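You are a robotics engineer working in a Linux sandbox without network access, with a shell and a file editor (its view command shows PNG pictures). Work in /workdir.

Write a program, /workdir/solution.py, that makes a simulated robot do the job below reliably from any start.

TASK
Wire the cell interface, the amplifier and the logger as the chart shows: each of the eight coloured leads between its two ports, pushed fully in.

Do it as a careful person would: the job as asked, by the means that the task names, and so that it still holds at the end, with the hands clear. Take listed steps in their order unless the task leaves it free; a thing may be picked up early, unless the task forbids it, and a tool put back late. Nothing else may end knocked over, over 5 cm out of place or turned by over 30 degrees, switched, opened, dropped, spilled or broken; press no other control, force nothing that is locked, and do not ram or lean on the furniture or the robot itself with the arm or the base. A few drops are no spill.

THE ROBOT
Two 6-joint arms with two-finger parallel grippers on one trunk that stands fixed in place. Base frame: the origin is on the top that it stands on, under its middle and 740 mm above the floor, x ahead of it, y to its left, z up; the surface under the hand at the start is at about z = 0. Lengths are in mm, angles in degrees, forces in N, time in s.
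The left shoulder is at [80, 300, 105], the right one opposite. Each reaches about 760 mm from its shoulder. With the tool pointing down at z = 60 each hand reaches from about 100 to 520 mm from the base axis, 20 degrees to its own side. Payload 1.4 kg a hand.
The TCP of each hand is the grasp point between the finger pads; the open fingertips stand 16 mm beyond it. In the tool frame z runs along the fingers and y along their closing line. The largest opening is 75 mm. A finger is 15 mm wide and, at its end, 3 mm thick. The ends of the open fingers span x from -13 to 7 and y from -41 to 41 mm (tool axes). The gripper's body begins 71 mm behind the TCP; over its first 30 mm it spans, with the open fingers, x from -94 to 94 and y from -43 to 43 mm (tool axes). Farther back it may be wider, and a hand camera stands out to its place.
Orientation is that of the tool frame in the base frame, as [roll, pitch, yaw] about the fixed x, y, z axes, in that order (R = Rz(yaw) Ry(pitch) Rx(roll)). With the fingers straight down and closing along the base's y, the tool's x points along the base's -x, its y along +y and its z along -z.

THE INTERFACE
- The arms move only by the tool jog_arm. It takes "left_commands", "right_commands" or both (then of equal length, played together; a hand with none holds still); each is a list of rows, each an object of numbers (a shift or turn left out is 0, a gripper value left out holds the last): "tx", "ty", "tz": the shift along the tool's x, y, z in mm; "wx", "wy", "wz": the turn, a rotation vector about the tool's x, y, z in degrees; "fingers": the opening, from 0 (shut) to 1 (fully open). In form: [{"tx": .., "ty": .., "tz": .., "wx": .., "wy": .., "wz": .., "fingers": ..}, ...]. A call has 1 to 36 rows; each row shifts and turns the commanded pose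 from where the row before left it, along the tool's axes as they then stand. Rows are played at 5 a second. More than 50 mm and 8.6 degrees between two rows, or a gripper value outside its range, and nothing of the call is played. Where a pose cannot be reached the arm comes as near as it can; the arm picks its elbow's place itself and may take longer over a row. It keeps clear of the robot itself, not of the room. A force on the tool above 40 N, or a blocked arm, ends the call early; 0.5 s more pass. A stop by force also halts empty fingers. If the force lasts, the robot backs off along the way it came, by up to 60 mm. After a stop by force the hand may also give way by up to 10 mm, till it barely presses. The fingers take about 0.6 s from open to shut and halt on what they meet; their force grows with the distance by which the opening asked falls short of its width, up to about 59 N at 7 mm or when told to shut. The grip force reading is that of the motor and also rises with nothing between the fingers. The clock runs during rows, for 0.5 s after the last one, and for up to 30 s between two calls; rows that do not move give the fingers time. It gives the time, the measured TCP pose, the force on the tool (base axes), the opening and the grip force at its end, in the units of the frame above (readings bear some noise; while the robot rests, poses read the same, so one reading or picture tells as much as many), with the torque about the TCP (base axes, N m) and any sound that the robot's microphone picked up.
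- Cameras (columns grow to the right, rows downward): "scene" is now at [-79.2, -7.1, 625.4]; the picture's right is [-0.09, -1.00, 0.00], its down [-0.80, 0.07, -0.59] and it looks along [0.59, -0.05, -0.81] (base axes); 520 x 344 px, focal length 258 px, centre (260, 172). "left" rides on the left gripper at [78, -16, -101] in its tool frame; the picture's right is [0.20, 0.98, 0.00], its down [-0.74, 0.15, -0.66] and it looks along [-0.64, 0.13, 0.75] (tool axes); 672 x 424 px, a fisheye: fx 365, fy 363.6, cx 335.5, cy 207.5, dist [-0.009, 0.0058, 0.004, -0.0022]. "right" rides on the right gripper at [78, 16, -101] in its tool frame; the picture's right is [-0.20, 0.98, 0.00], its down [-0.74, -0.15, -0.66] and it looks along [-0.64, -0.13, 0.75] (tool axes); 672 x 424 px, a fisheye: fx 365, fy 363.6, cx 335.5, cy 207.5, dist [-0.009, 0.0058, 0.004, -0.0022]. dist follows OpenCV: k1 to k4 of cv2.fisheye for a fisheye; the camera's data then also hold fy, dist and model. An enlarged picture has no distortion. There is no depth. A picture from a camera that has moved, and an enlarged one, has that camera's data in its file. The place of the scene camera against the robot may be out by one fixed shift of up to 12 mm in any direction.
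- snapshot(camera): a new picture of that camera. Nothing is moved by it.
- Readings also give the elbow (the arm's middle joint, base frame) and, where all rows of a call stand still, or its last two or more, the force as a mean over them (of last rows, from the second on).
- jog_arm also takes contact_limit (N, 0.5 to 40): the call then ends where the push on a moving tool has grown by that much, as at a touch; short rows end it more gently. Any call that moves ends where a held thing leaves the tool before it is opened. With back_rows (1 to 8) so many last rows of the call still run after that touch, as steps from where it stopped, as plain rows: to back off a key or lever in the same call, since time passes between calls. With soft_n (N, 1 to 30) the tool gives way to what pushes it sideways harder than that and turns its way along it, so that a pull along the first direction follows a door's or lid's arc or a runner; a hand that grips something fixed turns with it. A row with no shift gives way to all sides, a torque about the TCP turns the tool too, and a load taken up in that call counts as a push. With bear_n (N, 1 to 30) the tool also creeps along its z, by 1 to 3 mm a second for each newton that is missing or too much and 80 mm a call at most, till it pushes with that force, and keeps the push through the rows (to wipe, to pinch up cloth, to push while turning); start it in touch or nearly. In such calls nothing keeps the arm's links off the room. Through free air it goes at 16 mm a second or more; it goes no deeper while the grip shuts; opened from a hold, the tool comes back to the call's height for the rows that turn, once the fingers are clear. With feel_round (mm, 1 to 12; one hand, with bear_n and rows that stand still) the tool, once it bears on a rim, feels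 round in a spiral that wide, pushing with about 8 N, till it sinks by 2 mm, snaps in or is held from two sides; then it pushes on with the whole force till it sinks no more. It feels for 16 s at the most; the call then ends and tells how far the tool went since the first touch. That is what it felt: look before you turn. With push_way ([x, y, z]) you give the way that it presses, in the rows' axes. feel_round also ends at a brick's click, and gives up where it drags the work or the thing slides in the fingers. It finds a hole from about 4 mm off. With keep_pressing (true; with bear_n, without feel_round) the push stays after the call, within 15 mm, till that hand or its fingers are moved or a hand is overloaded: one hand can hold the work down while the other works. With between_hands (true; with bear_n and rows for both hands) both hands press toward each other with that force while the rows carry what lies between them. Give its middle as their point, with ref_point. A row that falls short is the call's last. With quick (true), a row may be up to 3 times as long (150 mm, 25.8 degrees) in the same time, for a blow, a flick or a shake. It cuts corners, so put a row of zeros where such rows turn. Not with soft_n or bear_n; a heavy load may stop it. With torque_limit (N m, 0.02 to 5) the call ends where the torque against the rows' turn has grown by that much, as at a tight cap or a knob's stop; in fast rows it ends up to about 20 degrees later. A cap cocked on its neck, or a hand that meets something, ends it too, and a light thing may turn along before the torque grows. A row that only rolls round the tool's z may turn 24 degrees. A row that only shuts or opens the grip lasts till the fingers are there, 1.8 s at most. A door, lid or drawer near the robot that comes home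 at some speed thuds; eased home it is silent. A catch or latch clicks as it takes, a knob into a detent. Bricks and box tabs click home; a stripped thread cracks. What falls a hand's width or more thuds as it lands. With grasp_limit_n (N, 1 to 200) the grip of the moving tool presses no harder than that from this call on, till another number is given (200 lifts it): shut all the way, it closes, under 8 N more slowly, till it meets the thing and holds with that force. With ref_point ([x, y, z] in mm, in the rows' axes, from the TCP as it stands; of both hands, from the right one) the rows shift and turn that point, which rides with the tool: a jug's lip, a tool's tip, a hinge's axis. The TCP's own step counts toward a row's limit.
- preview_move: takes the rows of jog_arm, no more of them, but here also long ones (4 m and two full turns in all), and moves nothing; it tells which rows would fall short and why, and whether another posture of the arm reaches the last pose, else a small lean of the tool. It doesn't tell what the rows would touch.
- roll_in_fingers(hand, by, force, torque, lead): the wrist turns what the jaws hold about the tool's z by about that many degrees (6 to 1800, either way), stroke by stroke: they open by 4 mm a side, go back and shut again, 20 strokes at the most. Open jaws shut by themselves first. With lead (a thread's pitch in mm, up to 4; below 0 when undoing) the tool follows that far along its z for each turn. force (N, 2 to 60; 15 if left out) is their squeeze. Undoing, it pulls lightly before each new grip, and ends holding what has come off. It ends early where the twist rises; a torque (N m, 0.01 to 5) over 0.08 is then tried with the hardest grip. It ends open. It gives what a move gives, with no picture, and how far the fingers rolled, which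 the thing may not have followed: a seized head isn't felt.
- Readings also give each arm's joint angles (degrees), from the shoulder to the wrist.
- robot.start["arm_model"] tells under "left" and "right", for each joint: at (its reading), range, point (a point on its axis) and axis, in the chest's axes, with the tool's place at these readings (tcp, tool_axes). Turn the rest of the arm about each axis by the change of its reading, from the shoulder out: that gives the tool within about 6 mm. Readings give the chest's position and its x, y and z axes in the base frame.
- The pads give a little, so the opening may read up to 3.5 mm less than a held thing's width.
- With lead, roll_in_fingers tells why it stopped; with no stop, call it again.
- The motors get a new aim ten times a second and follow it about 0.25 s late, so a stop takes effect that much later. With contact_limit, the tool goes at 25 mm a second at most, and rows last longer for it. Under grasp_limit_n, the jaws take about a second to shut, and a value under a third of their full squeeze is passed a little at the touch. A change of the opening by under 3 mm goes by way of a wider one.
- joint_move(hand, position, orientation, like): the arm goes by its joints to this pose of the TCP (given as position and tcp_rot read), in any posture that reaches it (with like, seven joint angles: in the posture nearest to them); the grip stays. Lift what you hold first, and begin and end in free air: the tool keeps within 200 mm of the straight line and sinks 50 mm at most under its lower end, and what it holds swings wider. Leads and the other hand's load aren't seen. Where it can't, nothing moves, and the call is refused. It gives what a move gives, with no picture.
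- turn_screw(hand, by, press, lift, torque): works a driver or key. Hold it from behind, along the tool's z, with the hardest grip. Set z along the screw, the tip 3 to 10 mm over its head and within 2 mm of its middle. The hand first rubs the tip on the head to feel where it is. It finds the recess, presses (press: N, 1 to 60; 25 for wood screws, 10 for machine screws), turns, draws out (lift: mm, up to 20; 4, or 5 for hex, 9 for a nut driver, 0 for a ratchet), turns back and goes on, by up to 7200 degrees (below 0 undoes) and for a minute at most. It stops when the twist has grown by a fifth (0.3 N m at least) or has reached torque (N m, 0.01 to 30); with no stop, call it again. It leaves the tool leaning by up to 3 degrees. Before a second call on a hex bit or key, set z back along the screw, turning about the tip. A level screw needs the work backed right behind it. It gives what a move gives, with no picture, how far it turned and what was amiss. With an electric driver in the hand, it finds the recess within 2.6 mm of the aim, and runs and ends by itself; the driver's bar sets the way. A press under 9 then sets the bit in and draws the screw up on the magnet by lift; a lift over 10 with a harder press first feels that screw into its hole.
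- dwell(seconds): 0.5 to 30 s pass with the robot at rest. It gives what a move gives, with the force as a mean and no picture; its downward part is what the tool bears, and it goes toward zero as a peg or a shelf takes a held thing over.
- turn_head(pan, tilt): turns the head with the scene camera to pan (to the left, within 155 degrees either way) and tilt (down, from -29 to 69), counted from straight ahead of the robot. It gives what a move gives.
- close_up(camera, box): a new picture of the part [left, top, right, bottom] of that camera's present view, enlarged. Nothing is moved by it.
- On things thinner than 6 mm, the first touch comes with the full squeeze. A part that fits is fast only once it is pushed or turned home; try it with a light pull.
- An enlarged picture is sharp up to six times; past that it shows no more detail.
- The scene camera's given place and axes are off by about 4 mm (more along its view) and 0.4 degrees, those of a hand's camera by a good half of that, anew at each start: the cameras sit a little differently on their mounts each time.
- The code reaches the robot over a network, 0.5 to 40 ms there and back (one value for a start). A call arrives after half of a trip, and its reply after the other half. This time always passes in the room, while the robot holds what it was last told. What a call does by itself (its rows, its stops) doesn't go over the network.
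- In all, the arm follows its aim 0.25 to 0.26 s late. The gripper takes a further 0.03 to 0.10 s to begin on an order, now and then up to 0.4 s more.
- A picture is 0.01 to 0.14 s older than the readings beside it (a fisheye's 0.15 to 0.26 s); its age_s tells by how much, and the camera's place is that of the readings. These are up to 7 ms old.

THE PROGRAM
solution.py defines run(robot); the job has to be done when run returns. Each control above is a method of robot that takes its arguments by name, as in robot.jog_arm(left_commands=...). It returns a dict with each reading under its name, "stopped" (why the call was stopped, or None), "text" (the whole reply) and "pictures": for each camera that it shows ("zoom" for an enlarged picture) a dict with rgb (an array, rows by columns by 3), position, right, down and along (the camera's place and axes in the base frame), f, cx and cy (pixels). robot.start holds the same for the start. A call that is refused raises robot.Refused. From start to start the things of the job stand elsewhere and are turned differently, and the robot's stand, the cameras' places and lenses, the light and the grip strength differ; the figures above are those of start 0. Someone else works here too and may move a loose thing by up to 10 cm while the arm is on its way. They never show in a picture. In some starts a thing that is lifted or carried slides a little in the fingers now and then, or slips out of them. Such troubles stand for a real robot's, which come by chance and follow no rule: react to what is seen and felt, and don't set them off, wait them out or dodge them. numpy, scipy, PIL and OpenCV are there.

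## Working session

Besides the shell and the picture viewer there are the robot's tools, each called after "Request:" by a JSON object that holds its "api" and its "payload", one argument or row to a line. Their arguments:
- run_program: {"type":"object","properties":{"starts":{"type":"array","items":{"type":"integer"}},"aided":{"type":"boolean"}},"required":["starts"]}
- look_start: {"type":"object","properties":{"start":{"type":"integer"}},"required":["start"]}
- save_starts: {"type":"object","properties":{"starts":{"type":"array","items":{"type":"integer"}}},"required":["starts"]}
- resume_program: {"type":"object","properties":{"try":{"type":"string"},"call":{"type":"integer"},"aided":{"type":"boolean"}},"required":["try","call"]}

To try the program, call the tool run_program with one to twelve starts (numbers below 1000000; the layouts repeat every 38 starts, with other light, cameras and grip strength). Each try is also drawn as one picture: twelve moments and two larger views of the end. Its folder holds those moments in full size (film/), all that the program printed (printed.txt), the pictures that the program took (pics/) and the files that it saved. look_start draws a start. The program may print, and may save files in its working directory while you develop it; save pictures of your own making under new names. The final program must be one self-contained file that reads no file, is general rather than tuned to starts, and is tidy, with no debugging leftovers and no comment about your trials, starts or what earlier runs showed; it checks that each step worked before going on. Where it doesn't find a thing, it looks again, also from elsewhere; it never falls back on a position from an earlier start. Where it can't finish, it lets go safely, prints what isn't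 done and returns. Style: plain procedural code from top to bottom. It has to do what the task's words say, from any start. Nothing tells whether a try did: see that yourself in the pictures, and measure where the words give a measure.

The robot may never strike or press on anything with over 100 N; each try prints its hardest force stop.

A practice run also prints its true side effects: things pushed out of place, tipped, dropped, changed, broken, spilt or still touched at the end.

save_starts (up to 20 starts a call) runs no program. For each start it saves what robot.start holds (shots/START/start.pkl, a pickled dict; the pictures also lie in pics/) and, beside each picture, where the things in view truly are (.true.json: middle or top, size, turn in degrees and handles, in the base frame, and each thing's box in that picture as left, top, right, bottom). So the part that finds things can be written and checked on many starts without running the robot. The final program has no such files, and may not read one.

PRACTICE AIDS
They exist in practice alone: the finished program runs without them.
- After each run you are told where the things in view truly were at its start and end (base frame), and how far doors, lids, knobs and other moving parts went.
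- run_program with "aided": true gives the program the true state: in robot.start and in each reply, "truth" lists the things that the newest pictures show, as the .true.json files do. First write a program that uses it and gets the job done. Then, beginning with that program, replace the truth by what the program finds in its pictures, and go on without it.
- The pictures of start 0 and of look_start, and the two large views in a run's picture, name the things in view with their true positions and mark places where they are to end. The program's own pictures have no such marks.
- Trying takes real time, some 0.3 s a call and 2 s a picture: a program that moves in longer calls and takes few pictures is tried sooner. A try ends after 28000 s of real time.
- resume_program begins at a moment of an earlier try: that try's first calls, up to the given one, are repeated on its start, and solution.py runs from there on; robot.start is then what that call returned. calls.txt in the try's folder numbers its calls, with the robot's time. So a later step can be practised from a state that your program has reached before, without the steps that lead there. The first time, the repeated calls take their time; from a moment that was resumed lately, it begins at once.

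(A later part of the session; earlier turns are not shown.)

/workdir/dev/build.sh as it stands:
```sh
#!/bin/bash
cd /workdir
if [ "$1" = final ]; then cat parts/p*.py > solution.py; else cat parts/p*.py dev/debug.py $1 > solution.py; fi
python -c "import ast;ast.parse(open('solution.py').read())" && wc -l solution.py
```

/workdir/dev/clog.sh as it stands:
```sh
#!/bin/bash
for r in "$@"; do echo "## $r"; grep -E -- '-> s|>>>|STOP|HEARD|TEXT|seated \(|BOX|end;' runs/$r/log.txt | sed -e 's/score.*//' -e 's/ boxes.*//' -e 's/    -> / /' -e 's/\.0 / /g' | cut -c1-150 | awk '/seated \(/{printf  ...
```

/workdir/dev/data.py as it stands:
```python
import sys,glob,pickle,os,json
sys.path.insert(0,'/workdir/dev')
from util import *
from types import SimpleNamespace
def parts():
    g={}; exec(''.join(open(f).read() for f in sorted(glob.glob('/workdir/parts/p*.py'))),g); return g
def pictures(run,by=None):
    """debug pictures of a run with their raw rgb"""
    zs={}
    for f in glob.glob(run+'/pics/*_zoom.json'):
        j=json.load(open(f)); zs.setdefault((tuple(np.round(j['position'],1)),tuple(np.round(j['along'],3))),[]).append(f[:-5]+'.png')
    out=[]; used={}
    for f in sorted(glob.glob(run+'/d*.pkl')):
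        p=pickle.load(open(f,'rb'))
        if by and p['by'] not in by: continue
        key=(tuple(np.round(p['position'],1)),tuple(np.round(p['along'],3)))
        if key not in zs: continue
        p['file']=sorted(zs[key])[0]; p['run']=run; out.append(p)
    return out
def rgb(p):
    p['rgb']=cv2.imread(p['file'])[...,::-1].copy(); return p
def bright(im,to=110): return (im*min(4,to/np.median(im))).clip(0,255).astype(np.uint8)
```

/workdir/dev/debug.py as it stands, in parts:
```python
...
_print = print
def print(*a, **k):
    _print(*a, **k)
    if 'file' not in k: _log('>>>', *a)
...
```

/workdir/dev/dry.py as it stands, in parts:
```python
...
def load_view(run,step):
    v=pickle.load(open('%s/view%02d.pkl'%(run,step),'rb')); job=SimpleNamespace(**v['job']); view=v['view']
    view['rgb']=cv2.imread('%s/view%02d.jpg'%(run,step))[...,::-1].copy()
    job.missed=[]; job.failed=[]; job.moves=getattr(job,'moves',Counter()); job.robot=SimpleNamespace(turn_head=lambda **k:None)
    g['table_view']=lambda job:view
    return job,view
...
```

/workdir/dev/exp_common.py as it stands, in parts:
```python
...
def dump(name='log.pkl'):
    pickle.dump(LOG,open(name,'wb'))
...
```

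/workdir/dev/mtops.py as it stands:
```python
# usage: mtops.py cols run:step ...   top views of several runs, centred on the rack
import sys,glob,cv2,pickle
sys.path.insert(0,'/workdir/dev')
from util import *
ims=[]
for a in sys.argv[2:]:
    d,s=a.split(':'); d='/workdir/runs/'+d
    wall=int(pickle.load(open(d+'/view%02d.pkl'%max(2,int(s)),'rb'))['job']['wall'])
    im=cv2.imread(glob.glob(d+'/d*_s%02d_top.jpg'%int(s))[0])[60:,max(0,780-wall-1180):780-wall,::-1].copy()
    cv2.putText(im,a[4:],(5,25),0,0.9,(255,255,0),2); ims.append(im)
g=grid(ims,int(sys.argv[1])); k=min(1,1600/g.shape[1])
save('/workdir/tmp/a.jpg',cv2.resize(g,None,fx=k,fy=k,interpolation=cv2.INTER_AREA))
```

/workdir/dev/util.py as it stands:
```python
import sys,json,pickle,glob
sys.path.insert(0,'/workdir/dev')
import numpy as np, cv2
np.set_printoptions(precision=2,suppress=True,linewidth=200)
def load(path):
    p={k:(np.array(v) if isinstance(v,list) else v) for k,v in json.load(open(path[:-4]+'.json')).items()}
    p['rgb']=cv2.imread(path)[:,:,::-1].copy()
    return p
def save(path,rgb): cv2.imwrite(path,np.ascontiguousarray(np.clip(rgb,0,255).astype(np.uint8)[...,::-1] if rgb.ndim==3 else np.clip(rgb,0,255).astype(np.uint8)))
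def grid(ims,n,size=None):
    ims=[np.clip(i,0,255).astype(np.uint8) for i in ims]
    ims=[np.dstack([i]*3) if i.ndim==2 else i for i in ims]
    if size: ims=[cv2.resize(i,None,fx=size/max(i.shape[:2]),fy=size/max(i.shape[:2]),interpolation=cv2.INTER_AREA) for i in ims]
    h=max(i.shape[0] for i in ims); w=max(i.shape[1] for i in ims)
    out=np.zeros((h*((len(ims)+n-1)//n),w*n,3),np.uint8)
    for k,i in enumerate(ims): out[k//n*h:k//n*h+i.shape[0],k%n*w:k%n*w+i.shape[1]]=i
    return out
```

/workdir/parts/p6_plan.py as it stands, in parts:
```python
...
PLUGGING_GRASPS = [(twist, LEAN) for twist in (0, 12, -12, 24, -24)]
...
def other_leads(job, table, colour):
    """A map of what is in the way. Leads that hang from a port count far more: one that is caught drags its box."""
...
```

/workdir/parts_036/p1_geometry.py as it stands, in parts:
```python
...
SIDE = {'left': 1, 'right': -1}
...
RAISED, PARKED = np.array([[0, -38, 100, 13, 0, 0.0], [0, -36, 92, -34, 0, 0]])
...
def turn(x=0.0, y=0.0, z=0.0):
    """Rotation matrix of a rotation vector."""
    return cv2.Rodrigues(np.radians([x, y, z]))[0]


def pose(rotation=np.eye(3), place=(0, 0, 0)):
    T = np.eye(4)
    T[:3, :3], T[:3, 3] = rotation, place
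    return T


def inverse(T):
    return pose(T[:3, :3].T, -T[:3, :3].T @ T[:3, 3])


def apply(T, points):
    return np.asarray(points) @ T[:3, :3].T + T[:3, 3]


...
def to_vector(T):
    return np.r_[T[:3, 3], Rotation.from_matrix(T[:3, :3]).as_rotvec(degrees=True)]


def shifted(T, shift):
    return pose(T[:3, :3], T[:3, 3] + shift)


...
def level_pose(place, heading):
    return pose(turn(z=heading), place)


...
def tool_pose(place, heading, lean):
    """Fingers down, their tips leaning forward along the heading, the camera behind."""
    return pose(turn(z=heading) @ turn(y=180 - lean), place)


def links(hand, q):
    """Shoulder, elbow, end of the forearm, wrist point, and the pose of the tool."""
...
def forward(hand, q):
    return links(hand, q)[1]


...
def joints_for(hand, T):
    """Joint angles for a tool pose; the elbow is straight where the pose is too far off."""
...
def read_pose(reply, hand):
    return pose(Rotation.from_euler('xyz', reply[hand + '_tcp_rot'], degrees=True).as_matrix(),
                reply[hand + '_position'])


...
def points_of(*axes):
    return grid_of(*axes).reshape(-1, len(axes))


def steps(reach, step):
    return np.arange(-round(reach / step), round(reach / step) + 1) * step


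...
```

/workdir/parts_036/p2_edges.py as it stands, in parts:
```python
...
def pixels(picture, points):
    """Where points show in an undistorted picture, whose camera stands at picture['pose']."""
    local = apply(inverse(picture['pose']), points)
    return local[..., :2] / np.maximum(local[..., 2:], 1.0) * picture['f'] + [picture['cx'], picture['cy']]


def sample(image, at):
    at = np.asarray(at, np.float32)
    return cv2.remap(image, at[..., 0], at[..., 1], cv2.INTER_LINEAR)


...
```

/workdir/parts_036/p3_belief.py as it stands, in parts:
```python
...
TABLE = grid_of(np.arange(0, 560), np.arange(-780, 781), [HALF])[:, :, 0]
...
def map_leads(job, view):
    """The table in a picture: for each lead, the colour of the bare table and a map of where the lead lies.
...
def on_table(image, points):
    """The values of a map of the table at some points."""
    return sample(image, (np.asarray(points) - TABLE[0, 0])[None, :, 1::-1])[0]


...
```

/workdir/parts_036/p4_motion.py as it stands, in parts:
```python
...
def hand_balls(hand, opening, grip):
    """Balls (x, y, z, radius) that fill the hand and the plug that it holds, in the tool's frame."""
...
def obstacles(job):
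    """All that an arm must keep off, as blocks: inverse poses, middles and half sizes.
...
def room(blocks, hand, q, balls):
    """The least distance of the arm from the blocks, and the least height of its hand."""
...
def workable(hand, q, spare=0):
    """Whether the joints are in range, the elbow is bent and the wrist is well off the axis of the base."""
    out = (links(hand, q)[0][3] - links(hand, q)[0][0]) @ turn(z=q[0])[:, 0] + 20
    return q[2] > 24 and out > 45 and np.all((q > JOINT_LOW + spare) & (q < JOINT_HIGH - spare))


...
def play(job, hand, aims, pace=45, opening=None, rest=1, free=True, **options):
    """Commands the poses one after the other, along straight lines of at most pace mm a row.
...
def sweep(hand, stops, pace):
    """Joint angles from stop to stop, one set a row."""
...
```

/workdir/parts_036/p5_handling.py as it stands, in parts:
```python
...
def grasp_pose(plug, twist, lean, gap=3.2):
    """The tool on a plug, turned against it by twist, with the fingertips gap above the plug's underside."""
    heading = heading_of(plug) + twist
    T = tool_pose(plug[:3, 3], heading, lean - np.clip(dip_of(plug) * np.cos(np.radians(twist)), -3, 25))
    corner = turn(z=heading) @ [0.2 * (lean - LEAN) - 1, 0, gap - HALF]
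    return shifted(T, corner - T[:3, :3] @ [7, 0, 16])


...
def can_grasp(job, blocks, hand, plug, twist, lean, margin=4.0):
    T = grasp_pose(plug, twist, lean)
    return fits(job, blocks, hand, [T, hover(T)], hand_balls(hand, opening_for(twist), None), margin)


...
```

View /workdir/tmp/a.jpg

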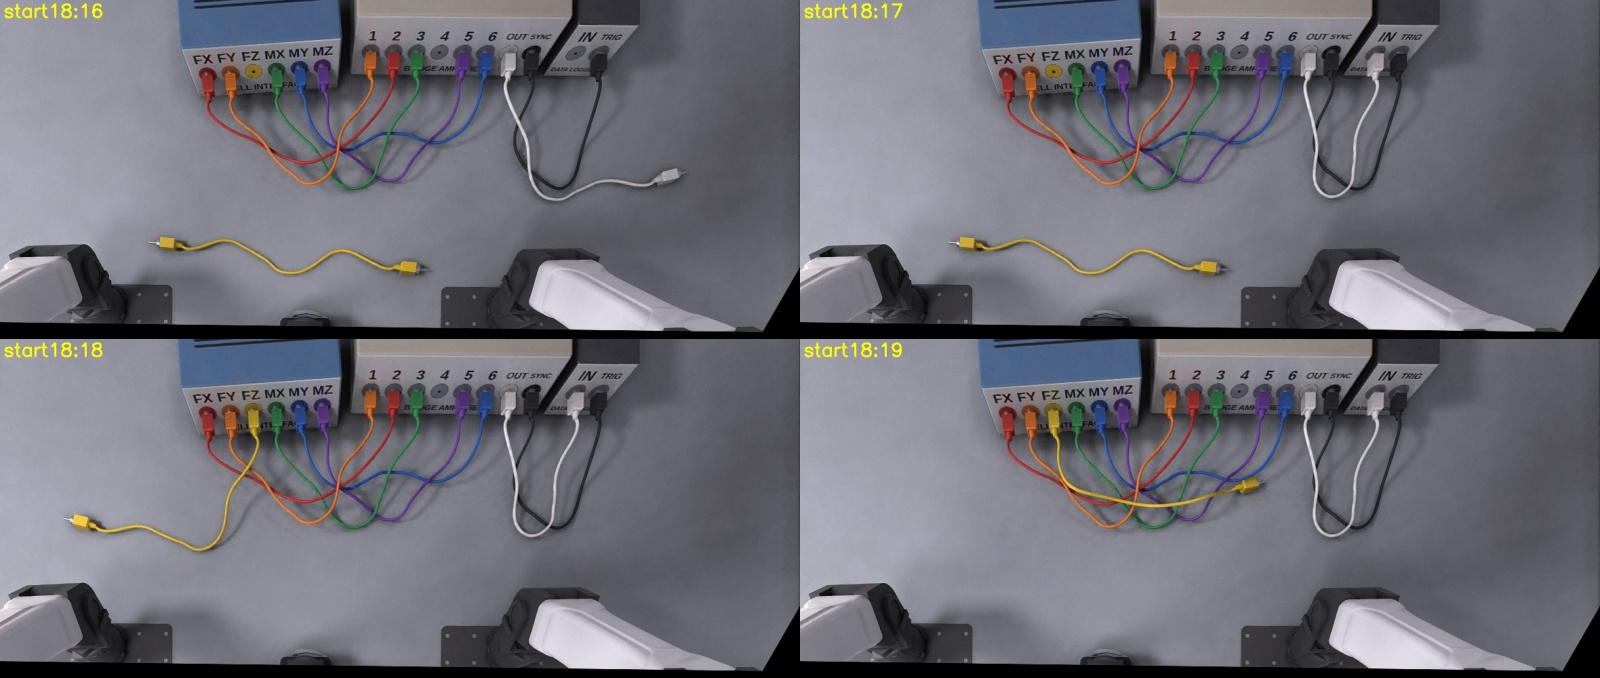

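```bash
cd /workdir && python - <<'EOF'
import sys; sys.path.insert(0,'/workdir/dev')
from util import *
fs=['d0109_s19_pick','d0110_s19_sight_both','d0114_s19_sight_both','d0132_s19_sight_both']
ims=[cv2.imread('/workdir/runs/036_start18/%s.jpg'%f)[...,::-1] for f in fs]
save('/workdir/tmp/a.jpg',grid(ims,4,400))
EOF
ls runs/036_start18/film; cat dev/land.py
```

```text
00_0s.png
01_50s.png
02_127s.png
03_201s.png
04_289s.png
05_430s.png
06_618s.png
07_703s.png
08_819s.png
09_930s.png
10_1112s.png
11_1138s.png
# planned landings against where the plug was then found
import sys,re,glob,numpy as np
for f in sorted(glob.glob('runs/%s/log.txt'%sys.argv[1])):
    L=[l for l in open(f) if '-> s' in l or '>>>' in l]
    for a,b in zip(L,L[1:]):
        m=re.search(r'-> s(\d+) (\w+) \[ *([-\d.]+) +([-\d.]+)\] (-?\d+) (left|right).*port (\(.*?\)) land (-?\d+) (-?\d+) (-?\d+)',a); n=re.search(r'-> s(\d+) (\w+) \[ *([-\d.]+) +([-\d.]+)\] (-?\d+)',b)
        if m and n and m[2]==n[2]:
            d=np.hypot(float(n[3])-int(m[8]),float(n[4])-int(m[9]))
            if d>float(sys.argv[2]): print(f[5:-8],m[1],m[2],m[6],'from',m[3],m[4],'port',m[7],'plan',m[8],m[9],m[10],'got',n[3],n[4],n[5],'off %.0f'%d)
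```

View /workdir/tmp/a.jpg

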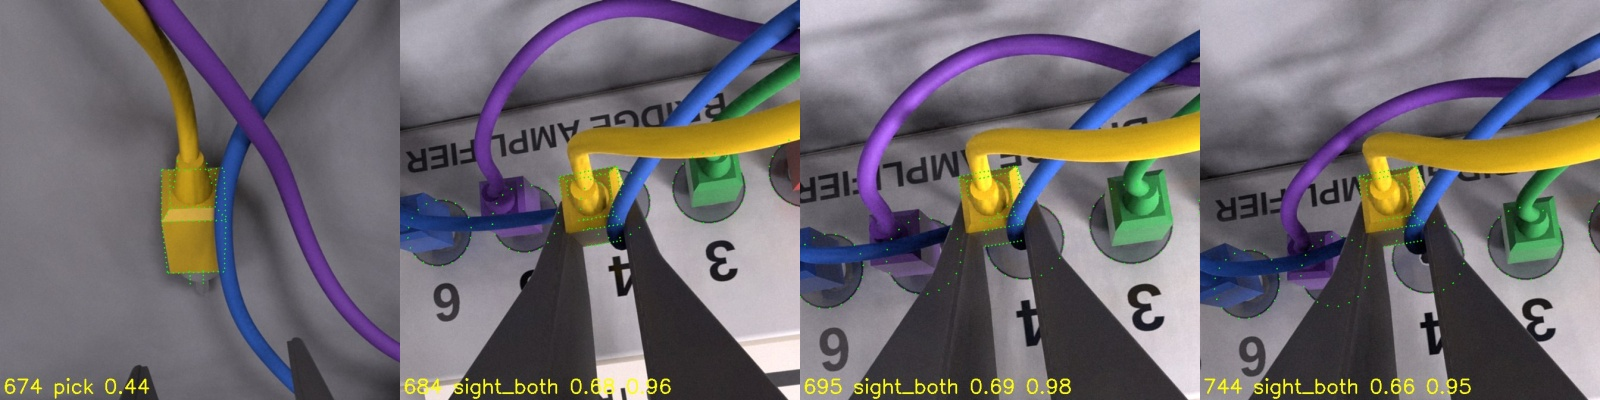

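```bash
cd /workdir && grep -l "slipped" runs/*/printed.txt; grep -A40 "== step 19" runs/036_start16/log.txt | cut -c1-250 | head -32; dev/clog.sh 036_start24 | cut -c1-140; python dev/mtops.py 2 036_start16:17 036_start16:18 036_start16:19 036_start24:2
```

```text
[685 t998] == step 19 seated 15 plugs gre(258,-266,-102|1.97)
[685 t998]    -> s19 green [ 258. -266.] -102 left grasp 0 42 cost 1 port (0, 3)  cpu 0.7
[687 t1008]   lying off [ 1.3  1.3  4.2  8.2 11.8  4.6] score 0.62
[687 t1008]   shut 24.8 off [  1.    2.4 -44.3] z 11.2
[687 t1008] >>> green lead: there is no room for the hand
[699 t1019] == step 20 seated 15 plugs gre(258,-266,-102|1.98)
[699 t1019]    -> s20 green [ 258. -266.] -102 left grasp 24 42 cost 349 port (0, 3)  cpu 0.6
[701 t1029]   lying off [ 0.9  0.6  3.9  8.4 12.1  4.6] score 0.66
[701 t1029]   shut 31.9 off [ -0.    1.7 -42.3] z 10.9
[701 t1029] >>> green lead: there is no room for the hand
[713 t1040] == step 21 seated 15 plugs gre(258,-266,-102|1.98)
[713 t1040]    -> s21 green [ 258. -266.] -102 left grasp 0 42 cost 682 port (0, 3)  cpu 0.7
[715 t1050]   lying off [ 1.2  0.9  4.1  8.2 11.8  4.5] score 0.62
[715 t1050]   shut 24.8 off [  2.2   1.6 -43.3] z 11.1
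[715 t1050] >>> green lead: there is no room for the hand
[727 t1059] == step 22 seated 15 plugs gre(258,-266,-102|1.97)
[727 t1059]    -> s22 green [ 258. -266.] -102 right grasp 0 4 cost 794 MOVE to [ 173.6 -224.8] -91  cpu 0.9
[729 t1069]   lying off [-0.7  0.5  3.3  8.4 12.4  4.7] score 0.70
[735 t1080]   shut 13.0 off [ 0.6 -0.2 -0.4] z 10.3
[736 t1082]   bring pivot [341.1   5.8  41. ]
[741 t1094] TEXT ["right hand out of reach, approached as far as the arm can: row 1 (row 1: the arm would meet the robot's body; short by 8.0 mm and 0.0 degrees)"]
[742 t1095] >>> parking the right arm: the right arm cannot get there: it found no way there; nothing moved
[743 t1095] TEXT ["right hand out of reach, approached as far as the arm can: row 1 (row 1: the arm would meet the robot's body; short by 11.0 mm and 0.0 degrees)"]
[744 t1096] >>> parking the right arm: the right arm cannot get there: it found no way there; nothing moved
[745 t1096] TEXT ["right hand out of reach, approached as far as the arm can: row 1 (row 1: the arm would meet the robot's body; short by 11.0 mm and 0.0 degrees)"]
[746 t1096] >>> parking the right arm: the right arm cannot get there: it found no way there; nothing moved
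[747 t1096] TEXT ["right hand out of reach, approached as far as the arm can: row 1 (row 1: the arm would meet the robot's body; short by 11.0 mm and 0.0 degrees)"]
[748 t1097] >>> parking the right arm: the right arm cannot get there: it found no way there; nothing moved
[748 t1097] >>> stopped: the right arm cannot be parked
[748 t1097] >>> not done, or not seen to be fully in: green
[748 t1097] end; real 1489 s, cpu 172 s boxes [ 388.1  303.2    1.1  405.4   71.5    1.5  412.6 -213.     1.3]
## 036_start24

[46 t54] s2 blue [ 430. -556.] -78 right grasp 0 42 cost 2047 port (1, 5) land 334 -479 -56 cpu 6.8 =>13.53
[84 t117] s3 blue [ 330. -478.] -60 right grasp 0 42 cost 1 port (0, 4)  cpu 3.3 =>13.59
[122 t170] s4 red [368.  24.] -108 right grasp 180 42 cost 2165 MOVE to [ 190. -227.] -90 land 190 100 90 cpu 5.8
[149 t222] s5 black [ 266. -522.] -87 right grasp 0 42 cost 2690 port (1, 7) land 335 -485 -56 cpu 5.5 =>13.57
[188 t285] s6 black [ 332. -502.] -51 right grasp 0 42 cost 0 port (2, 1)  cpu 3.2 =>13.43
[226 t334] s7 orange [ 225. -536.] -93 right grasp 0 42 cost 2711 port (0, 1) land 199 -94 -84 cpu 4.6 =>13.47
[270 t399] s8 orange [235. -98.] -81 left grasp 0 42 cost 0 port (1, 0)  cpu 3.0 =>13.69
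[310 t450] s9 purple [252. -35.] -90 left grasp 0 42 cost 2745 port (0, 5) land 367 310 49 cpu 4.9 =>13.55
[350 t512] s10 purple [370. 294.] 57 left grasp 0 42 cost 0 port (1, 4)  cpu 2.5 =>13.05
[390 t566] s11 white [299. 320.] 81 left grasp 0 42 cost 3042 MOVE to [185.4 -65.9] -105 land 270 250 75 cpu 3.0
[417 t618] s12 white [254. 287.] 75 right grasp 0 42 cost 3022 port (1, 6) land 332 -512 -56 cpu 2.5 =>12.91
[456 t680] s13 white [ 324. -490.] -60 right grasp 0 42 cost 0 port (2, 0)  cpu 2.3 =>12.90
[497 t732] s14 green [ 175. -511.] -93 right grasp 0 42 cost 3101 port (0, 3) land 213 -132 -84 cpu 2.9 =>13.43
[534 t788] s15 green [ 208. -150.] -84 left grasp 0 42 cost 1 port (1, 2)  cpu 1.0 =>13.42
[571 t833] s16 red [ 186. -235.] -72 left grasp 0 42 cost 3196 port (0, 0) land 205 4 -91 cpu 2.3
[573 t844] >>> red lead: there is no room for the hand
[585 t855] s17 yellow [212. 256.] 78 right grasp 0 42 cost 3212 port (0, 2) land 187 -84 -91 cpu 1.5 =>13.71
[626 t913] s18 yellow [ 200. -142.] -96 left grasp 0 42 cost 1 port (1, 3)  cpu 1.5 =>13.50
[677 t988] s19 red [ 188. -238.] -78 left grasp -24 42 cost 3518 port (0, 0) land 186 -19 -91 cpu 1.5
[679 t998] >>> red lead: there is no room for the hand
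[691 t1009] s20 red [ 188. -238.] -78 left grasp 24 42 cost 3786 port (0, 0) land 186 -19 -91 cpu 1.9
[693 t1020] >>> red lead: there is no room for the hand
[705 t1031] s21 red [ 188. -238.] -78 right grasp 0 4 cost 3926 MOVE to [ 190. -150.] 90 land 190 -477 -90 cpu 1.6
[732 t1090] s22 red [ 188. -138.] 102 right grasp 0 42 cost 3954 MOVE to [ 190. -150.] 90 land 190 -477 -90 cpu 1.8
[758 t1138] s23 red [ 213. -484.] -69 right grasp 0 42 cost 4102 MOVE to [190. 177.] 90 land 190 -150 -90 cpu 2.2
[784 t1184] s24 red [ 166. -160.] -102 left grasp 0 42 cost 3909 port (1, 1) land 164 -212 -105 cpu 1.1 =>13.21
[826 t1246] s25 red [ 217. -148.] -111 left grasp 0 42 cost 0 port (0, 0)  cpu 0.6 =>13.67 =>13.64 =>13.42 =>13.39 =>13.37 =>13.21 =>13.40 =
[898 t1345] >>> all eight leads are fully in
[898 t1345] end; real 1775 s, cpu 209 s
```

View /workdir/tmp/a.jpg

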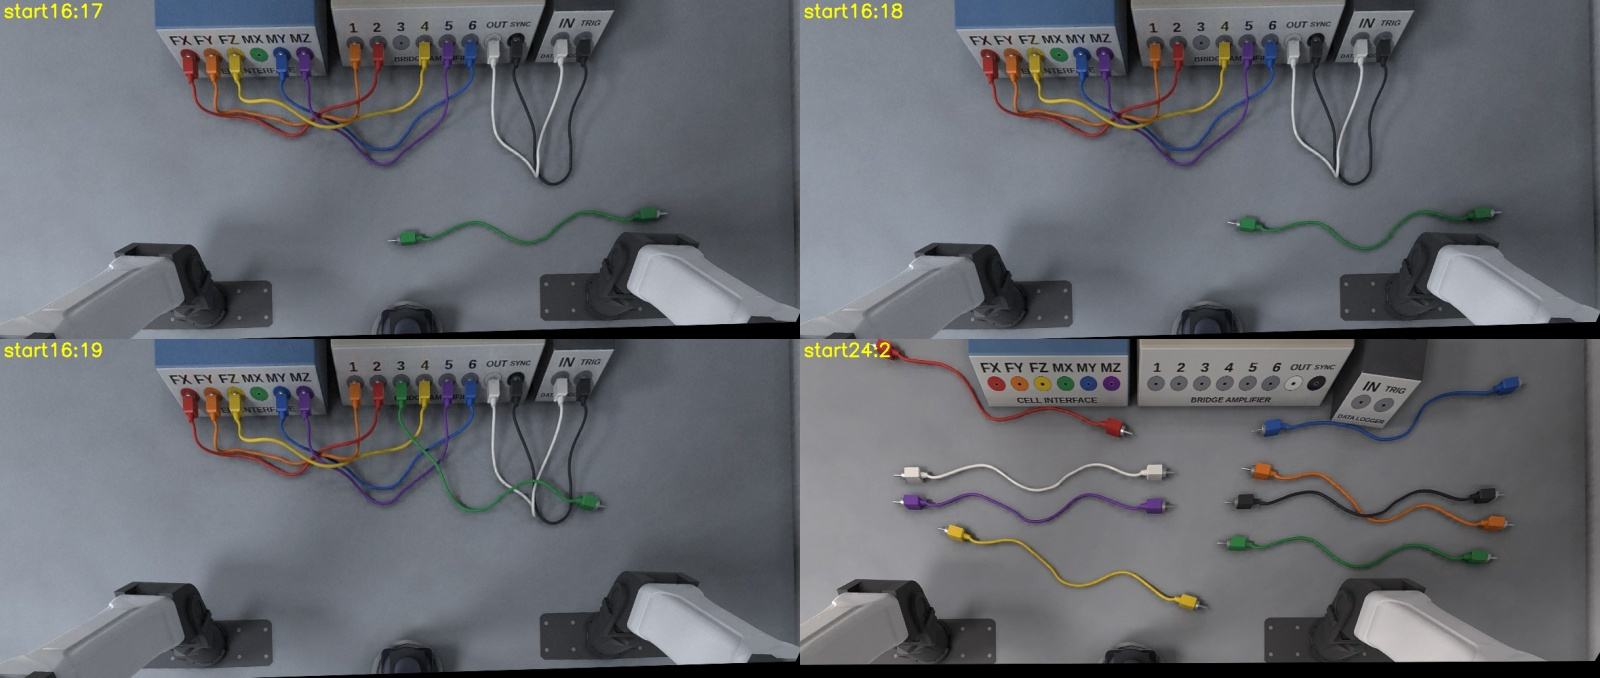

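```bash
cd /workdir && cat > dev/land2.py <<'EOF'
# landing errors along and across the planned heading
import sys,re,glob,numpy as np
rows=[]
for pat in sys.argv[1:]:
  for f in sorted(glob.glob('runs/%s/log.txt'%pat)):
    L=[l for l in open(f) if '-> s' in l or '>>>' in l or 'bring pivot' in l]
    L=[l for l in L if 'bring' not in l]
    for a,b in zip(L,L[1:]):
        m=re.search(r'-> s(\d+) (\w+) \[ *([-\d.]+) +([-\d.]+)\] (-?\d+) (left|right).*port (\(.*?\)) land (-?\d+) (-?\d+) (-?\d+)',a); n=re.search(r'-> s(\d+) (\w+) \[ *([-\d.]+) +([-\d.]+)\] (-?\d+)',b)
        if m and n and m[2]==n[2]:
            h=np.radians(int(m[10])); d=np.array([float(n[3])-int(m[8]),float(n[4])-int(m[9])])
            rows.append((f[5:-8],m[1],m[2],m[6],np.sign(h),d@[np.cos(h),np.sin(h)],np.sign(h)*d@[-np.sin(h),np.cos(h)],np.sign(h)*((int(n[5])-int(m[10])+180)%360-180),abs(int(m[10]))))
for hand in ('left','right'):
  for s in (1,-1):
    A=np.array([r[5:8] for r in rows if r[3]==hand and r[4]==s])
    if len(A): print(hand,s,len(A),'along',np.percentile(A[:,0],[0,10,50,90,100]).round(),'toward robot',np.percentile(A[:,1],[0,10,50,90,100]).round(),'turn',np.percentile(A[:,2],[0,10,50,90,100]).round())
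for c in ('red','orange','yellow','green','blue','purple','white','black'):
    A=np.array([r[5:8] for r in rows if r[2]==c]); print(c,len(A),np.percentile(A,[10,50,90],axis=0).T.round().tolist())
EOF
python dev/land2.py '022*' '036*'; cat > tmp/t2.py <<'EOF'
import sys; sys.path.insert(0,'/workdir/dev')
from dry import *
job,view=load_view('runs/036_start16',19); job.seated={}
blocks=obstacles(job)
ys=np.arange(550,-551,-50)
for h in (105,90,75,60,45,30,-30,-45,-60,-75,-90,-105):
  out='%5d '%h
  for x in (130,170,210,260):
    out+='  '+''.join(' LRB'[sum((k+1)*any(can_grasp(job,blocks,hand,level_pose([x,y,7],h),*g) for g in PLUGGING_GRASPS[:3]) for k,hand in enumerate(SIDE))].replace(' ','.')+('|' if y in (300,0,-300) else '') for y in ys)
  print(out)
EOF
python tmp/t2.py; sed -n 738,745p runs/036_start16/calls.txt | cut -c1-300
```

```text
left 1 67 along [-328.  -17.   25.   57.  101.] toward robot [-69. -15.  -0.  34. 129.] turn [-32. -13.   1.  28. 106.]
left -1 11 along [-76. -39.  -6.  47.  57.] toward robot [-79. -63. -19.   3.  30.] turn [-43. -37. -12.   7.  12.]
right 1 17 along [-87. -15.  38.  84.  86.] toward robot [-40. -35.  -4.  29.  35.] turn [-17. -12.   0.  19.  21.]
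right -1 95 along [-40. -23.   4.  39.  83.] toward robot [-251.  -24.   -5.   16.   66.] turn [-62. -19.  -3.  13.  25.]
red 24 [[-15.0, 17.0, 59.0], [-58.0, -9.0, 29.0], [-20.0, -4.0, 15.0]]
orange 24 [[-13.0, 10.0, 35.0], [-27.0, -3.0, 15.0], [-22.0, -4.0, 8.0]]
yellow 23 [[9.0, 31.0, 58.0], [-11.0, 0.0, 19.0], [-13.0, -4.0, 6.0]]
green 24 [[-19.0, 8.0, 53.0], [-31.0, -10.0, 8.0], [-16.0, -0.0, 16.0]]
blue 24 [[-36.0, -4.0, 61.0], [-37.0, -11.0, 20.0], [-6.0, 2.0, 14.0]]
purple 24 [[-32.0, -2.0, 41.0], [-19.0, -0.0, 55.0], [-16.0, 6.0, 30.0]]
white 24 [[-21.0, 17.0, 64.0], [-17.0, 0.0, 31.0], [-19.0, -5.0, 23.0]]
black 23 [[-14.0, 5.0, 36.0], [-16.0, -2.0, 14.0], [-15.0, -6.0, 9.0]]
  105   LLL...|..RRRR|RRR...|.....  LLLL.R|RRRRRR|RRRR..|.....  LLLLLR|RRRRRR|RRRRR.|.....  LLLLL.|RRRRRR|RRRRR.|.....
   90   LL....|.RRRRR|RR....|.....  LLLL.R|RRRRRR|RRRR..|.....  LLLLLR|RRRRRR|RRRRR.|.....  LLLLLL|RRRRRR|RRRRRR|.....
   75   LL....|..RRRR|R.....|.....  LLLLLR|RRRRRR|RRRR..|.....  LLLLLB|RRRRRR|RRRRRR|.....  LLLLLB|BRRRRR|RRRRRR|R....
   60   L.....|..RRRR|R.....|.....  LL....|RRRRRR|R.....|.....  LLLLLB|BRRRRR|RRRRRR|RR...  LLLLLB|BBBRRR|RRRRRR|RR...
   45   L.....|.....R|RR....|.....  L.....|.RRRRR|RR....|.....  LLLLLL|BBBBRR|RR....|RRR..  LLLLLL|BBBBBB|RRRRRR|RRR..
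   30   LL....|......|RRR...|.....  LL....|.LL..R|RR....|.RR..  LL....|LBBBBB|BB....|.RR..  LLLLLL|BBBBBB|BBRRRR|RRR..
  -30   ......|..LLL.|......|...R.  LLLL..|...LLL|..RR..|...R.  LLLL..|...LBB|BBBBR.|...R.  LLLLLL|LLLBBB|BBBBBR|RRRR.
  -45   ......|...LLL|......|.....  ...L..|...LLL|LLLL..|.....  LLLLL.|...LLL|LBBBBR|RRRR.  LLLLLL|LLLLLB|BBBBBR|RRRR.
  -60   ......|....LL|LLL...|.....  ......|....LL|LLLLL.|...R.  ...LLL|LLLLLL|LLLLBB|RRRR.  ..LLLL|LLLLLL|LLBBBB|RRRR.
  -75   ......|....LL|LLL...|...R.  ......|LLLLLL|LLLLLL|.RRR.  .....L|LLLLLL|LLLLLB|RRRR.  ....LL|LLLLLL|LLLLBB|RRRR.
  -90   ......|...LLL|LLLL..|...R.  ......|.LLLLL|LLLLLL|.RRR.  ......|LLLLLL|LLLLLL|RRRR.  .....L|LLLLLL|LLLLLB|RRRR.
 -105   ......|..LLLL|LLL...|..RR.  ......|.LLLLL|LLLLLL|.RRR.  ......|LLLLLL|LLLLLL|RRRR.  ......|LLLLLL|LLLLL.|RRRR.
738 1091.2 s jog_arm
739 1092.7 s jog_arm
740 1094.0 s jog_arm
741 1094.8 s jog_arm
742 1095.6 s jog_arm
743 1096.3 s jog_arm
744 1097.1 s jog_arm
```

```bash
cd /workdir && python - <<'EOF'
import sys; sys.path.insert(0,'/workdir/dev')
from util import *
im=cv2.imread('/workdir/runs/036_start16/film.png')[600:,:,::-1]
save('/workdir/tmp/a.jpg',im)
EOF
```

```text
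(no output)
```

View /workdir/tmp/a.jpg

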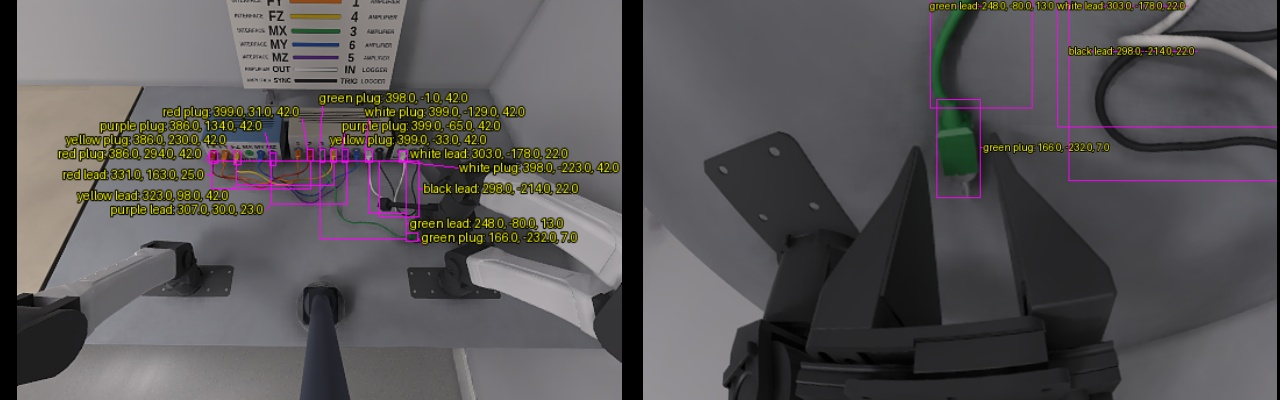

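```bash
cd /workdir && cat > tmp/exp_guard.py <<'EOF'

def run(robot):
    start = robot.start; out = []; rng = np.random.default_rng(0)
    job = SimpleNamespace(robot=robot, reply=start, aim={hand: read_pose(start, hand) for hand in SIDE}, snapped=False)
    for hand in SIDE:
        raised = tool_pose(job.aim[hand][:3, 3] + [-20, 0, 65], 0, 20)
        path = sweep(hand, [joints_for(hand, job.aim[hand]), joints_for(hand, raised), RAISED, PARKED], 42)
        play(job, hand, [forward(hand, q) for q in path], 48, 28)
    hand = 'right'; T0 = tool_pose([330, -300, 130], 0, 20)
    play(job, hand, [forward(hand, q) for q in sweep(hand, [PARKED, RAISED, joints_for(hand, T0)], 42)], 48)
    while len(out) < 900:
        T = tool_pose([rng.uniform(40, 240), rng.uniform(-480, 200), rng.choice([14, 50, 84, 130])], rng.uniform(-180, 180), rng.choice([4, 22, 42]))
        q = joints_for(hand, T)
        if not workable(hand, q, 2): continue
        P = apply(T, hand_balls(hand, 28, None)[:, :3])
        d = min(np.linalg.norm(np.maximum(abs(P - [60, -300, 72]) - [57, 50, 72], 0), axis=1).min(), np.linalg.norm(np.maximum(abs(P[:, :2]) - 40, 0), axis=1).min())
        if d > 75 or d < 3: continue
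        qs = sweep(hand, [joints_for(hand, T0), q], 140); poses = [T0] + [forward(hand, x) for x in qs[3::4] + [q]]
        rows = [dict(zip(('tx', 'ty', 'tz', 'wx', 'wy', 'wz'), to_vector(inverse(A) @ B).tolist())) for A, B in zip(poses, poses[1:])]
        try: r = robot.preview_move(right_commands=rows)
        except robot.Refused as e: _print(e); continue
        out.append((T, len(rows), r['text']))
    pickle.dump(out, open('guard.pkl', 'wb'))
EOF
dev/build.sh tmp/exp_guard.py
```

```text
1777 solution.py
```

Request:
{"api": "resume_program", "payload": {
  "try": "036_start16",
  "call": 0
}}

```text
refused: call: 1 to 744 in that try
```

Request:
{"api": "run_program", "payload": {
  "starts": [16],
  "aided": true
}}

```text
start 16: the program ran to its end; ended at 50 s after 903 calls; force stops 0; side effects: none; picture: runs/037_start16/film.png
truly, at the start (base frame, mm): yellow lead middle [156.0, 191.0, 3.0]; yellow plug middle [213.0, 364.0, 7.0], turned -94.0 degrees; yellow plug middle [97.0, 18.0, 7.0], turned -130.0 degrees; purple lead middle [262.0, 275.0, 3.0]; purple plug middle [257.0, 457.0, 7.0], turned -74.0 degrees; purple plug middle [265.0, 93.0, 7.0], turned -110.0 degrees; white lead middle [378.0, 235.0, 3.0]; white plug middle [377.0, 417.0, 7.0], turned -69.0 degrees; white plug middle [377.0, 52.0, 7.0], turned -105.0 degrees; red lead middle [343.0, 229.0, 3.0]; red plug middle [347.0, 411.0, 7.0], turned -74.0 degrees; red plug middle [337.0, 46.0, 7.0], turned -111.0 degrees; green lead middle [165.0, -182.0, 3.0]; green plug middle [150.0, 0.0, 7.0], turned -65.0 degrees; black lead middle [255.0, -239.0, 3.0]; black plug middle [252.0, -57.0, 7.0], turned -68.0 degrees
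truly, at the end (base frame, mm): yellow lead middle [156.0, 191.0, 3.0]; yellow plug middle [213.0, 364.0, 7.0], turned -94.0 degrees; yellow plug middle [97.0, 18.0, 7.0], turned -130.0 degrees; purple lead middle [262.0, 275.0, 3.0]; purple plug middle [257.0, 457.0, 7.0], turned -74.0 degrees; purple plug middle [265.0, 93.0, 7.0], turned -110.0 degrees; white lead middle [378.0, 235.0, 3.0]; white plug middle [377.0, 417.0, 7.0], turned -69.0 degrees; white plug middle [377.0, 52.0, 7.0], turned -105.0 degrees; red lead middle [343.0, 229.0, 3.0]; red plug middle [347.0, 411.0, 7.0], turned -74.0 degrees; red plug middle [337.0, 46.0, 7.0], turned -111.0 degrees; green lead middle [165.0, -182.0, 3.0]; green plug middle [150.0, 0.0, 7.0], turned -65.0 degrees; green plug middle [178.0, -364.0, 7.0], turned -101.0 degrees; black lead middle [255.0, -239.0, 3.0]
```

```bash
cd /workdir && cat > tmp/t3.py <<'EOF'
import sys,re; sys.path.insert(0,'/workdir/dev')
from dry import *
out=pickle.load(open('runs/037_start16/guard.pkl','rb'))
job,view=load_view('runs/036_start16',2); blocks=obstacles(job); hand='right'
k=0
for T,n,text in out:
    if 'body' in text and k<3: print(n,text[:500]); k+=1
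print(out[0][2][:300])
R=[]
for T,n,text in out:
    bad=bool(re.search(r'row %d:[^;]*body'%n,text)); other=bool(re.search(r'row %d:'%n,text)) and not bad
    q=joints_for(hand,T); balls=hand_balls(hand,28,None)
    P=apply(T,balls[:,:3]); pts=links(hand,q)[0]
    d=[(np.linalg.norm(np.maximum(abs(P-(np.array(s[0])+s[1])/2)-(np.array(s[1])-s[0])/2,0),axis=1)-balls[:,3]).min() for s in ([[5,-350,0],[118,-250,145]],[[10,-405,0],[105,-195,45]],[[-40,-40,0],[40,40,2000]])]
    R.append((bad,other,room(blocks,hand,q,balls)[0],*d,*q))
R=np.array(R); print(R[:,0].sum(),R[:,1].sum())
for lo in range(-20,70,5):
    m=(R[:,2]>=lo)&(R[:,2]<lo+5); print(lo,m.sum(),R[m,0].sum(),R[m,1].sum())
print(R[(R[:,0]>0)&(R[:,2]>3)][:,2:].round())
EOF
python tmp/t3.py
```

```text
5 right hand would fall short: row 5 (row 5: the arm would meet the robot's body; short by 18.0 mm and 3.0 degrees; no clear posture reaches the last pose from here)
7 right hand would fall short: row 7 (row 7: the arm would meet the robot's body; short by 4.0 mm and 1.0 degrees; no clear posture reaches the last pose from here)
2 right hand would fall short: row 2 (row 2: the arm would meet the robot's body; short by 14.0 mm and 3.0 degrees; no clear posture reaches the last pose from here; it does with the tool turned by [-14.0, 2.0, -4.0] degrees about the base axes)
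every row is in reach
67.0 3.0
-20 11 2.0 0.0
-15 54 15.0 0.0
-10 50 13.0 0.0
-5 60 11.0 0.0
0 60 7.0 0.0
5 51 4.0 0.0
10 64 1.0 0.0
15 68 3.0 0.0
20 67 0.0 0.0
25 58 1.0 0.0
30 64 0.0 0.0
35 55 0.0 0.0
40 51 0.0 0.0
45 50 0.0 0.0
50 36 0.0 0.0
55 30 0.0 0.0
60 18 0.0 0.0
65 6 0.0 0.0
[[  16.   16.   43.  278.  -41.  -25.  133.   69.   -1.   -9.]
 [  25.   25.   68.  100.   72.  -50.  132.   76.   -1.   -2.]
 [   8.    8.   44.   99.   55.  -43.  148.   34.  -11.  -13.]
 [  16.   16.   23.   87.   64.  -31.  135.   71.   -1.  -11.]
 [  13.   13.   60.  261.    0.  -10.  139.   47.   -0.   -6.]
 [  16.   16.   23.   97.   70.  -36.  138.   75.   -2.  -28.]
 [   6.    6.   54.  163.   34.  -42.  147.   36.  -18.  -21.]
 [  10.   13.   10.  132.   61.  -53.  157.   36.   16.   19.]
 [   7.   49.    7.  359. -101.  -20.  150.   57.  -41. -101.]]
```

```bash
cd /workdir && cat >> tmp/t3.py <<'EOF'
print('----')
S=[]
for (T,n,text),r in zip(out,R):
    q=r[6:]; balls=hand_balls(hand,28,None); P=apply(T,balls[:,:3]); pts=links(hand,q)[0]
    seg=np.linspace(pts[0],pts[1],30); D=np.linalg.norm(P[:,None]-seg,axis=2)-balls[:,3:]
    i,j=np.unravel_index(D.argmin(),D.shape)
    S.append((r[0],r[2],D.min(),j,*balls[i,:3]))
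S=np.array(S)
print(S[(S[:,0]>0)&(S[:,1]>0)].round())
for lo in range(0,110,5):
    m=(S[:,2]>=lo)&(S[:,2]<lo+5)&(S[:,1]>3); print(lo,m.sum(),S[m,0].sum(),end=' | ')
T=grasp_pose(level_pose([173.6,-224.8,9.5],-91),0,4)
for dz in (0,14,28,42,70):
    q=joints_for(hand,shifted(T,[0,0,dz])); balls=hand_balls(hand,28,None); P=apply(forward(hand,q),balls[:,:3]); pts=links(hand,q)[0]
    print(dz,q.round(),room(blocks,hand,q,balls)[0],(np.linalg.norm(P[:,None]-np.linspace(pts[0],pts[1],30),axis=2)-balls[:,3:]).min())
EOF
python tmp/t3.py | sed -n '/----/,$p'
```

```text
----
[[   1.    0.   56.    0.    1.   37.  -95.]
 [   1.   16.   36.    6.   78.   16. -101.]
 [   1.   25.   33.    9.   78.   16. -101.]
 [   1.    3.   43.    0.   78.   16. -101.]
 [   1.    8.   54.    0.   78.   16. -101.]
 [   1.   16.   24.    7.   78.   16. -101.]
 [   1.    1.   41.    0.    1.   37.  -77.]
 [   1.   13.   51.    0.   78.   16. -101.]
 [   1.   16.   35.    7.   78.   16. -101.]
 [   1.    6.   56.    0.   78.   16. -101.]
 [   1.   10.   53.    0.   78.   16. -101.]
 [   1.    0.   94.    0.  -44.    0. -165.]
 [   1.    0.   43.    0.   78.   16. -101.]
 [   1.    1.   40.    0.   78.   16. -101.]
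 [   1.    7.   81.    0.  -21.   37.  -95.]
 [   1.    0.   56.    0.   78.   16. -101.]]
0 0 0.0 | 5 0 0.0 | 10 0 0.0 | 15 0 0.0 | 20 1 1.0 | 25 1 0.0 | 30 2 1.0 | 35 6 2.0 | 40 7 0.0 | 45 6 0.0 | 50 16 3.0 | 55 22 1.0 | 60 22 0.0 | 65 28 0.0 | 70 27 0.0 | 75 31 0.0 | 80 39 1.0 | 85 35 0.0 | 90 30 0.0 | 95 26 0.0 | 100 30 0.0 | 105 32 0.0 | 0 [ 22. -32. 150.  63.   4. 113.] 10.215006020421697 50.77220839176234
14 [ 22. -33. 147.  67.   4. 113.] 10.215006020421754 52.41994654551522
28 [ 22. -34. 145.  71.   4. 113.] 10.215006020421697 56.85985257863696
42 [ 22. -34. 142.  74.   4. 113.] 10.34265791169354 61.11520560000356
70 [ 22. -34. 135.  81.   4. 113.] 17.565934797208467 72.91891638319167
```

```bash
cd /workdir && grep -B3 "no room" runs/036_start24/log.txt | grep -E "lying|->" | cut -c1-150; python - <<'EOF'
import sys; sys.path.insert(0,'/workdir/dev')
from dry import *
import re
# hanging-lead cost of every executed grasp
res=[]
for f in sorted(glob.glob('runs/022_*/log.txt')+glob.glob('runs/036_*/log.txt')):
    for l in open(f):
        m=re.search(r'-> s(\d+) (\w+) \[ *([-\d.]+) +([-\d.]+)\] (-?\d+) (left|right) grasp (-?\d+) (\d+) cost (\d+) (.*)',l)
        if m and int(m[9])<2000 and int(m[9])>15: print(f[5:-8],m[1],m[2],m[3],m[4],m[5],m[6],m[7],m[8],'cost',m[9],m[10][:12])
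EOF
```

```text
[571 t833]    -> s16 red [ 186. -235.] -72 left grasp 0 42 cost 3196 port (0, 0) land 205 4 -91 cpu 2.3
[573 t844]   lying off [-3.8 -2.1  6.8 26.  23.2 -0.4] score 0.61
[677 t988]    -> s19 red [ 188. -238.] -78 left grasp -24 42 cost 3518 port (0, 0) land 186 -19 -91 cpu 1.5
[679 t998]   lying off [-3.8 -2.8  5.5  8.7 19.7  2.8] score 0.68
[691 t1009]    -> s20 red [ 188. -238.] -78 left grasp 24 42 cost 3786 port (0, 0) land 186 -19 -91 cpu 1.9
[693 t1020]   lying off [-3.8 -2.6  5.7  9.  19.3  3.4] score 0.60
022_start0 7 orange 186. -138. -99 left 0 42 cost 117 port (0, 1) 
022_start0 14 yellow 204. 397. 69 left 0 42 cost 70 port (1, 3) 
022_start11 7 orange 201. -72. -75 left 0 42 cost 21 port (1, 0) 
022_start13 7 white 240. 188. 111 right 0 42 cost 45 port (2, 0) 
022_start13 8 white 384. -338. -39 right 0 42 cost 242 port (2, 0) 
022_start13 9 white 384. -338. -42 right -24 42 cost 672 port (2, 0) 
022_start19 3 red 199. 46. -75 left 0 42 cost 18 port (1, 1) 
022_start19 13 purple 44. 164. 162 right -12 42 cost 352 port (1, 4) 
022_start19 14 purple 44. 164. 162 left 0 22 cost 569 MOVE to [264
022_start19 15 purple 260. 352. 114 left -24 42 cost 445 port (1, 4) 
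022_start19 20 green 199. -55. -57 left -24 42 cost 582 port (1, 2) 
022_start19 21 green 200. -54. -57 left 0 42 cost 1119 port (1, 2) 
022_start19 22 green 202. -54. -42 right 12 42 cost 800 port (1, 2) 
022_start19 23 green 205. -57. -36 left -12 42 cost 1199 port (1, 2) 
022_start19 24 green 201. -60. -39 right 152 42 cost 1446 MOVE to [ 23
022_start19 25 green 196. -67. -42 right 12 42 cost 1820 port (1, 2) 
022_start19 28 green 306. 346. 78 left 0 42 cost 1308 port (1, 2) 
022_start19 29 green 98. 133. -156 left 0 42 cost 1477 port (1, 2) 
022_start19 30 green 232. 397. 63 left 0 42 cost 1863 MOVE to [ 20
022_start3 3 orange 308. -120. -45 left 0 42 cost 38 port (0, 1) 
022_start3 7 blue 274. -294. -60 left -12 42 cost 26 port (0, 4) 
022_start3 10 white 296. -364. -63 right 0 42 cost 190 port (2, 0) 
022_start3 11 white 272. -368. -78 right 0 42 cost 368 port (2, 0) 
022_start3 13 purple 197. 416. 99 left 0 42 cost 30 port (1, 4) 
022_start5 3 orange 318. -118. -45 left 0 42 cost 32 port (0, 1) 
022_start6 16 white 189. -490. -90 right 0 42 cost 174 port (1, 6) 
022_start6 17 black 282. -272. 48 right -24 42 cost 679 port (2, 1) 
022_start6 19 red 248. -264. -69 left 0 42 cost 1476 port (0, 0) 
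022_start8 3 blue 233. 281. 90 right 0 42 cost 88 port (1, 5) 
036_start14 10 orange 205. -220. -84 left 24 42 cost 1150 port (0, 1) 
036_start16 3 blue 244. 150. 78 right 0 42 cost 59 port (0, 4) 
036_start16 20 green 258. -266. -102 left 24 42 cost 349 port (0, 3) 
036_start16 21 green 258. -266. -102 left 0 42 cost 682 port (0, 3) 
036_start16 22 green 258. -266. -102 right 0 4 cost 794 MOVE to [ 17
036_start17 14 purple 219. 324. 90 left -12 42 cost 26 port (1, 4) 
036_start18 18 yellow 228. 330. 75 left 0 42 cost 1243 MOVE to [ 29
036_start18 19 yellow 284. -210. -75 right 12 42 cost 1494 port (1, 3) 
036_start21 3 blue 202. -130. -81 left 0 42 cost 63 port (1, 5) 
036_start21 7 orange 200. -232. -96 left 0 42 cost 19 port (0, 1) 
036_start21 9 black 483. -412. -15 right 12 42 cost 25 port (2, 1) 
036_start39 13 purple 248. -137. -54 left -24 42 cost 295 port (1, 4) 
036_start39 18 white 166. -45. 111 right -24 42 cost 323 port (1, 6) 
```

```bash
cd /workdir && cat > dev/near.py <<'EOF'
# near.py run:step ... : the plug of that step with the map of hanging leads, and the pick picture
import sys,re; sys.path.insert(0,'/workdir/dev')
from dry import *
ims=[]
for a in sys.argv[1:]:
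    run,step=a.split(':'); job,view=load_view('runs/'+run,int(step))
    m=re.search(r'-> s%s (\w+) \[ *([-\d.]+) +([-\d.]+)\] (-?\d+) (left|right) grasp (-?\d+) (\d+)'%step,open('runs/%s/log.txt'%run).read())
    table=map_leads(job,dict(view)); others=other_leads(job,table,m[1]); plug=level_pose([float(m[2]),float(m[3]),7],int(m[4]))
    zone=np.r_[apply(plug, points_of(np.arange(14, 33, 2), steps(3, 3), [0])),apply(plug @ pose(turn(z=int(m[6]))), points_of(steps(12, 2), steps(18, 3), [0]))]
    share=(on_table(others,zone)>2.5).mean()
    im=bright(sample(view['rgb'],pixels(view,TABLE))).copy(); cs,_=cv2.findContours(np.uint8(others>2.5),cv2.RETR_LIST,cv2.CHAIN_APPROX_NONE); cv2.drawContours(im,cs,-1,(0,255,255),1)
    x,y=int(plug[0,3]),int(plug[1,3])+780; im=cv2.resize(im[max(0,x-80):x+80,y-80:y+80][::-1,::-1],(260,260))
    cv2.putText(im,'%s %.2f'%(a.replace('start',''),share),(3,18),0,0.6,(255,255,0),2)
    p=cv2.resize(cv2.imread(glob.glob('runs/%s/d*_s%02d_pick.jpg'%(run,int(step)))[0])[...,::-1],(260,260))
    ims+= [im,p]
save('tmp/a.jpg',grid(ims,6))
EOF
python dev/near.py 036_start18:19 036_start14:10 022_start6:19 022_start19:20 036_start16:19 036_start39:13 036_start39:18 022_start0:7 022_start3:10 022_start13:8 036_start16:3 022_start8:3
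```

```text
Traceback (most recent call last):
  File "/workdir/dev/near.py", line 14, in <module>
    p=cv2.resize(cv2.imread(glob.glob('runs/%s/d*_s%02d_pick.jpg'%(run,int(step)))[0])[...,::-1],(260,260))
                            ~~~~~~~~~~~~~~~~~~~~~~~~~~~~~~~~~~~~~~~~~~~~~~~~~~~~~~^^^
IndexError: list index out of range
```

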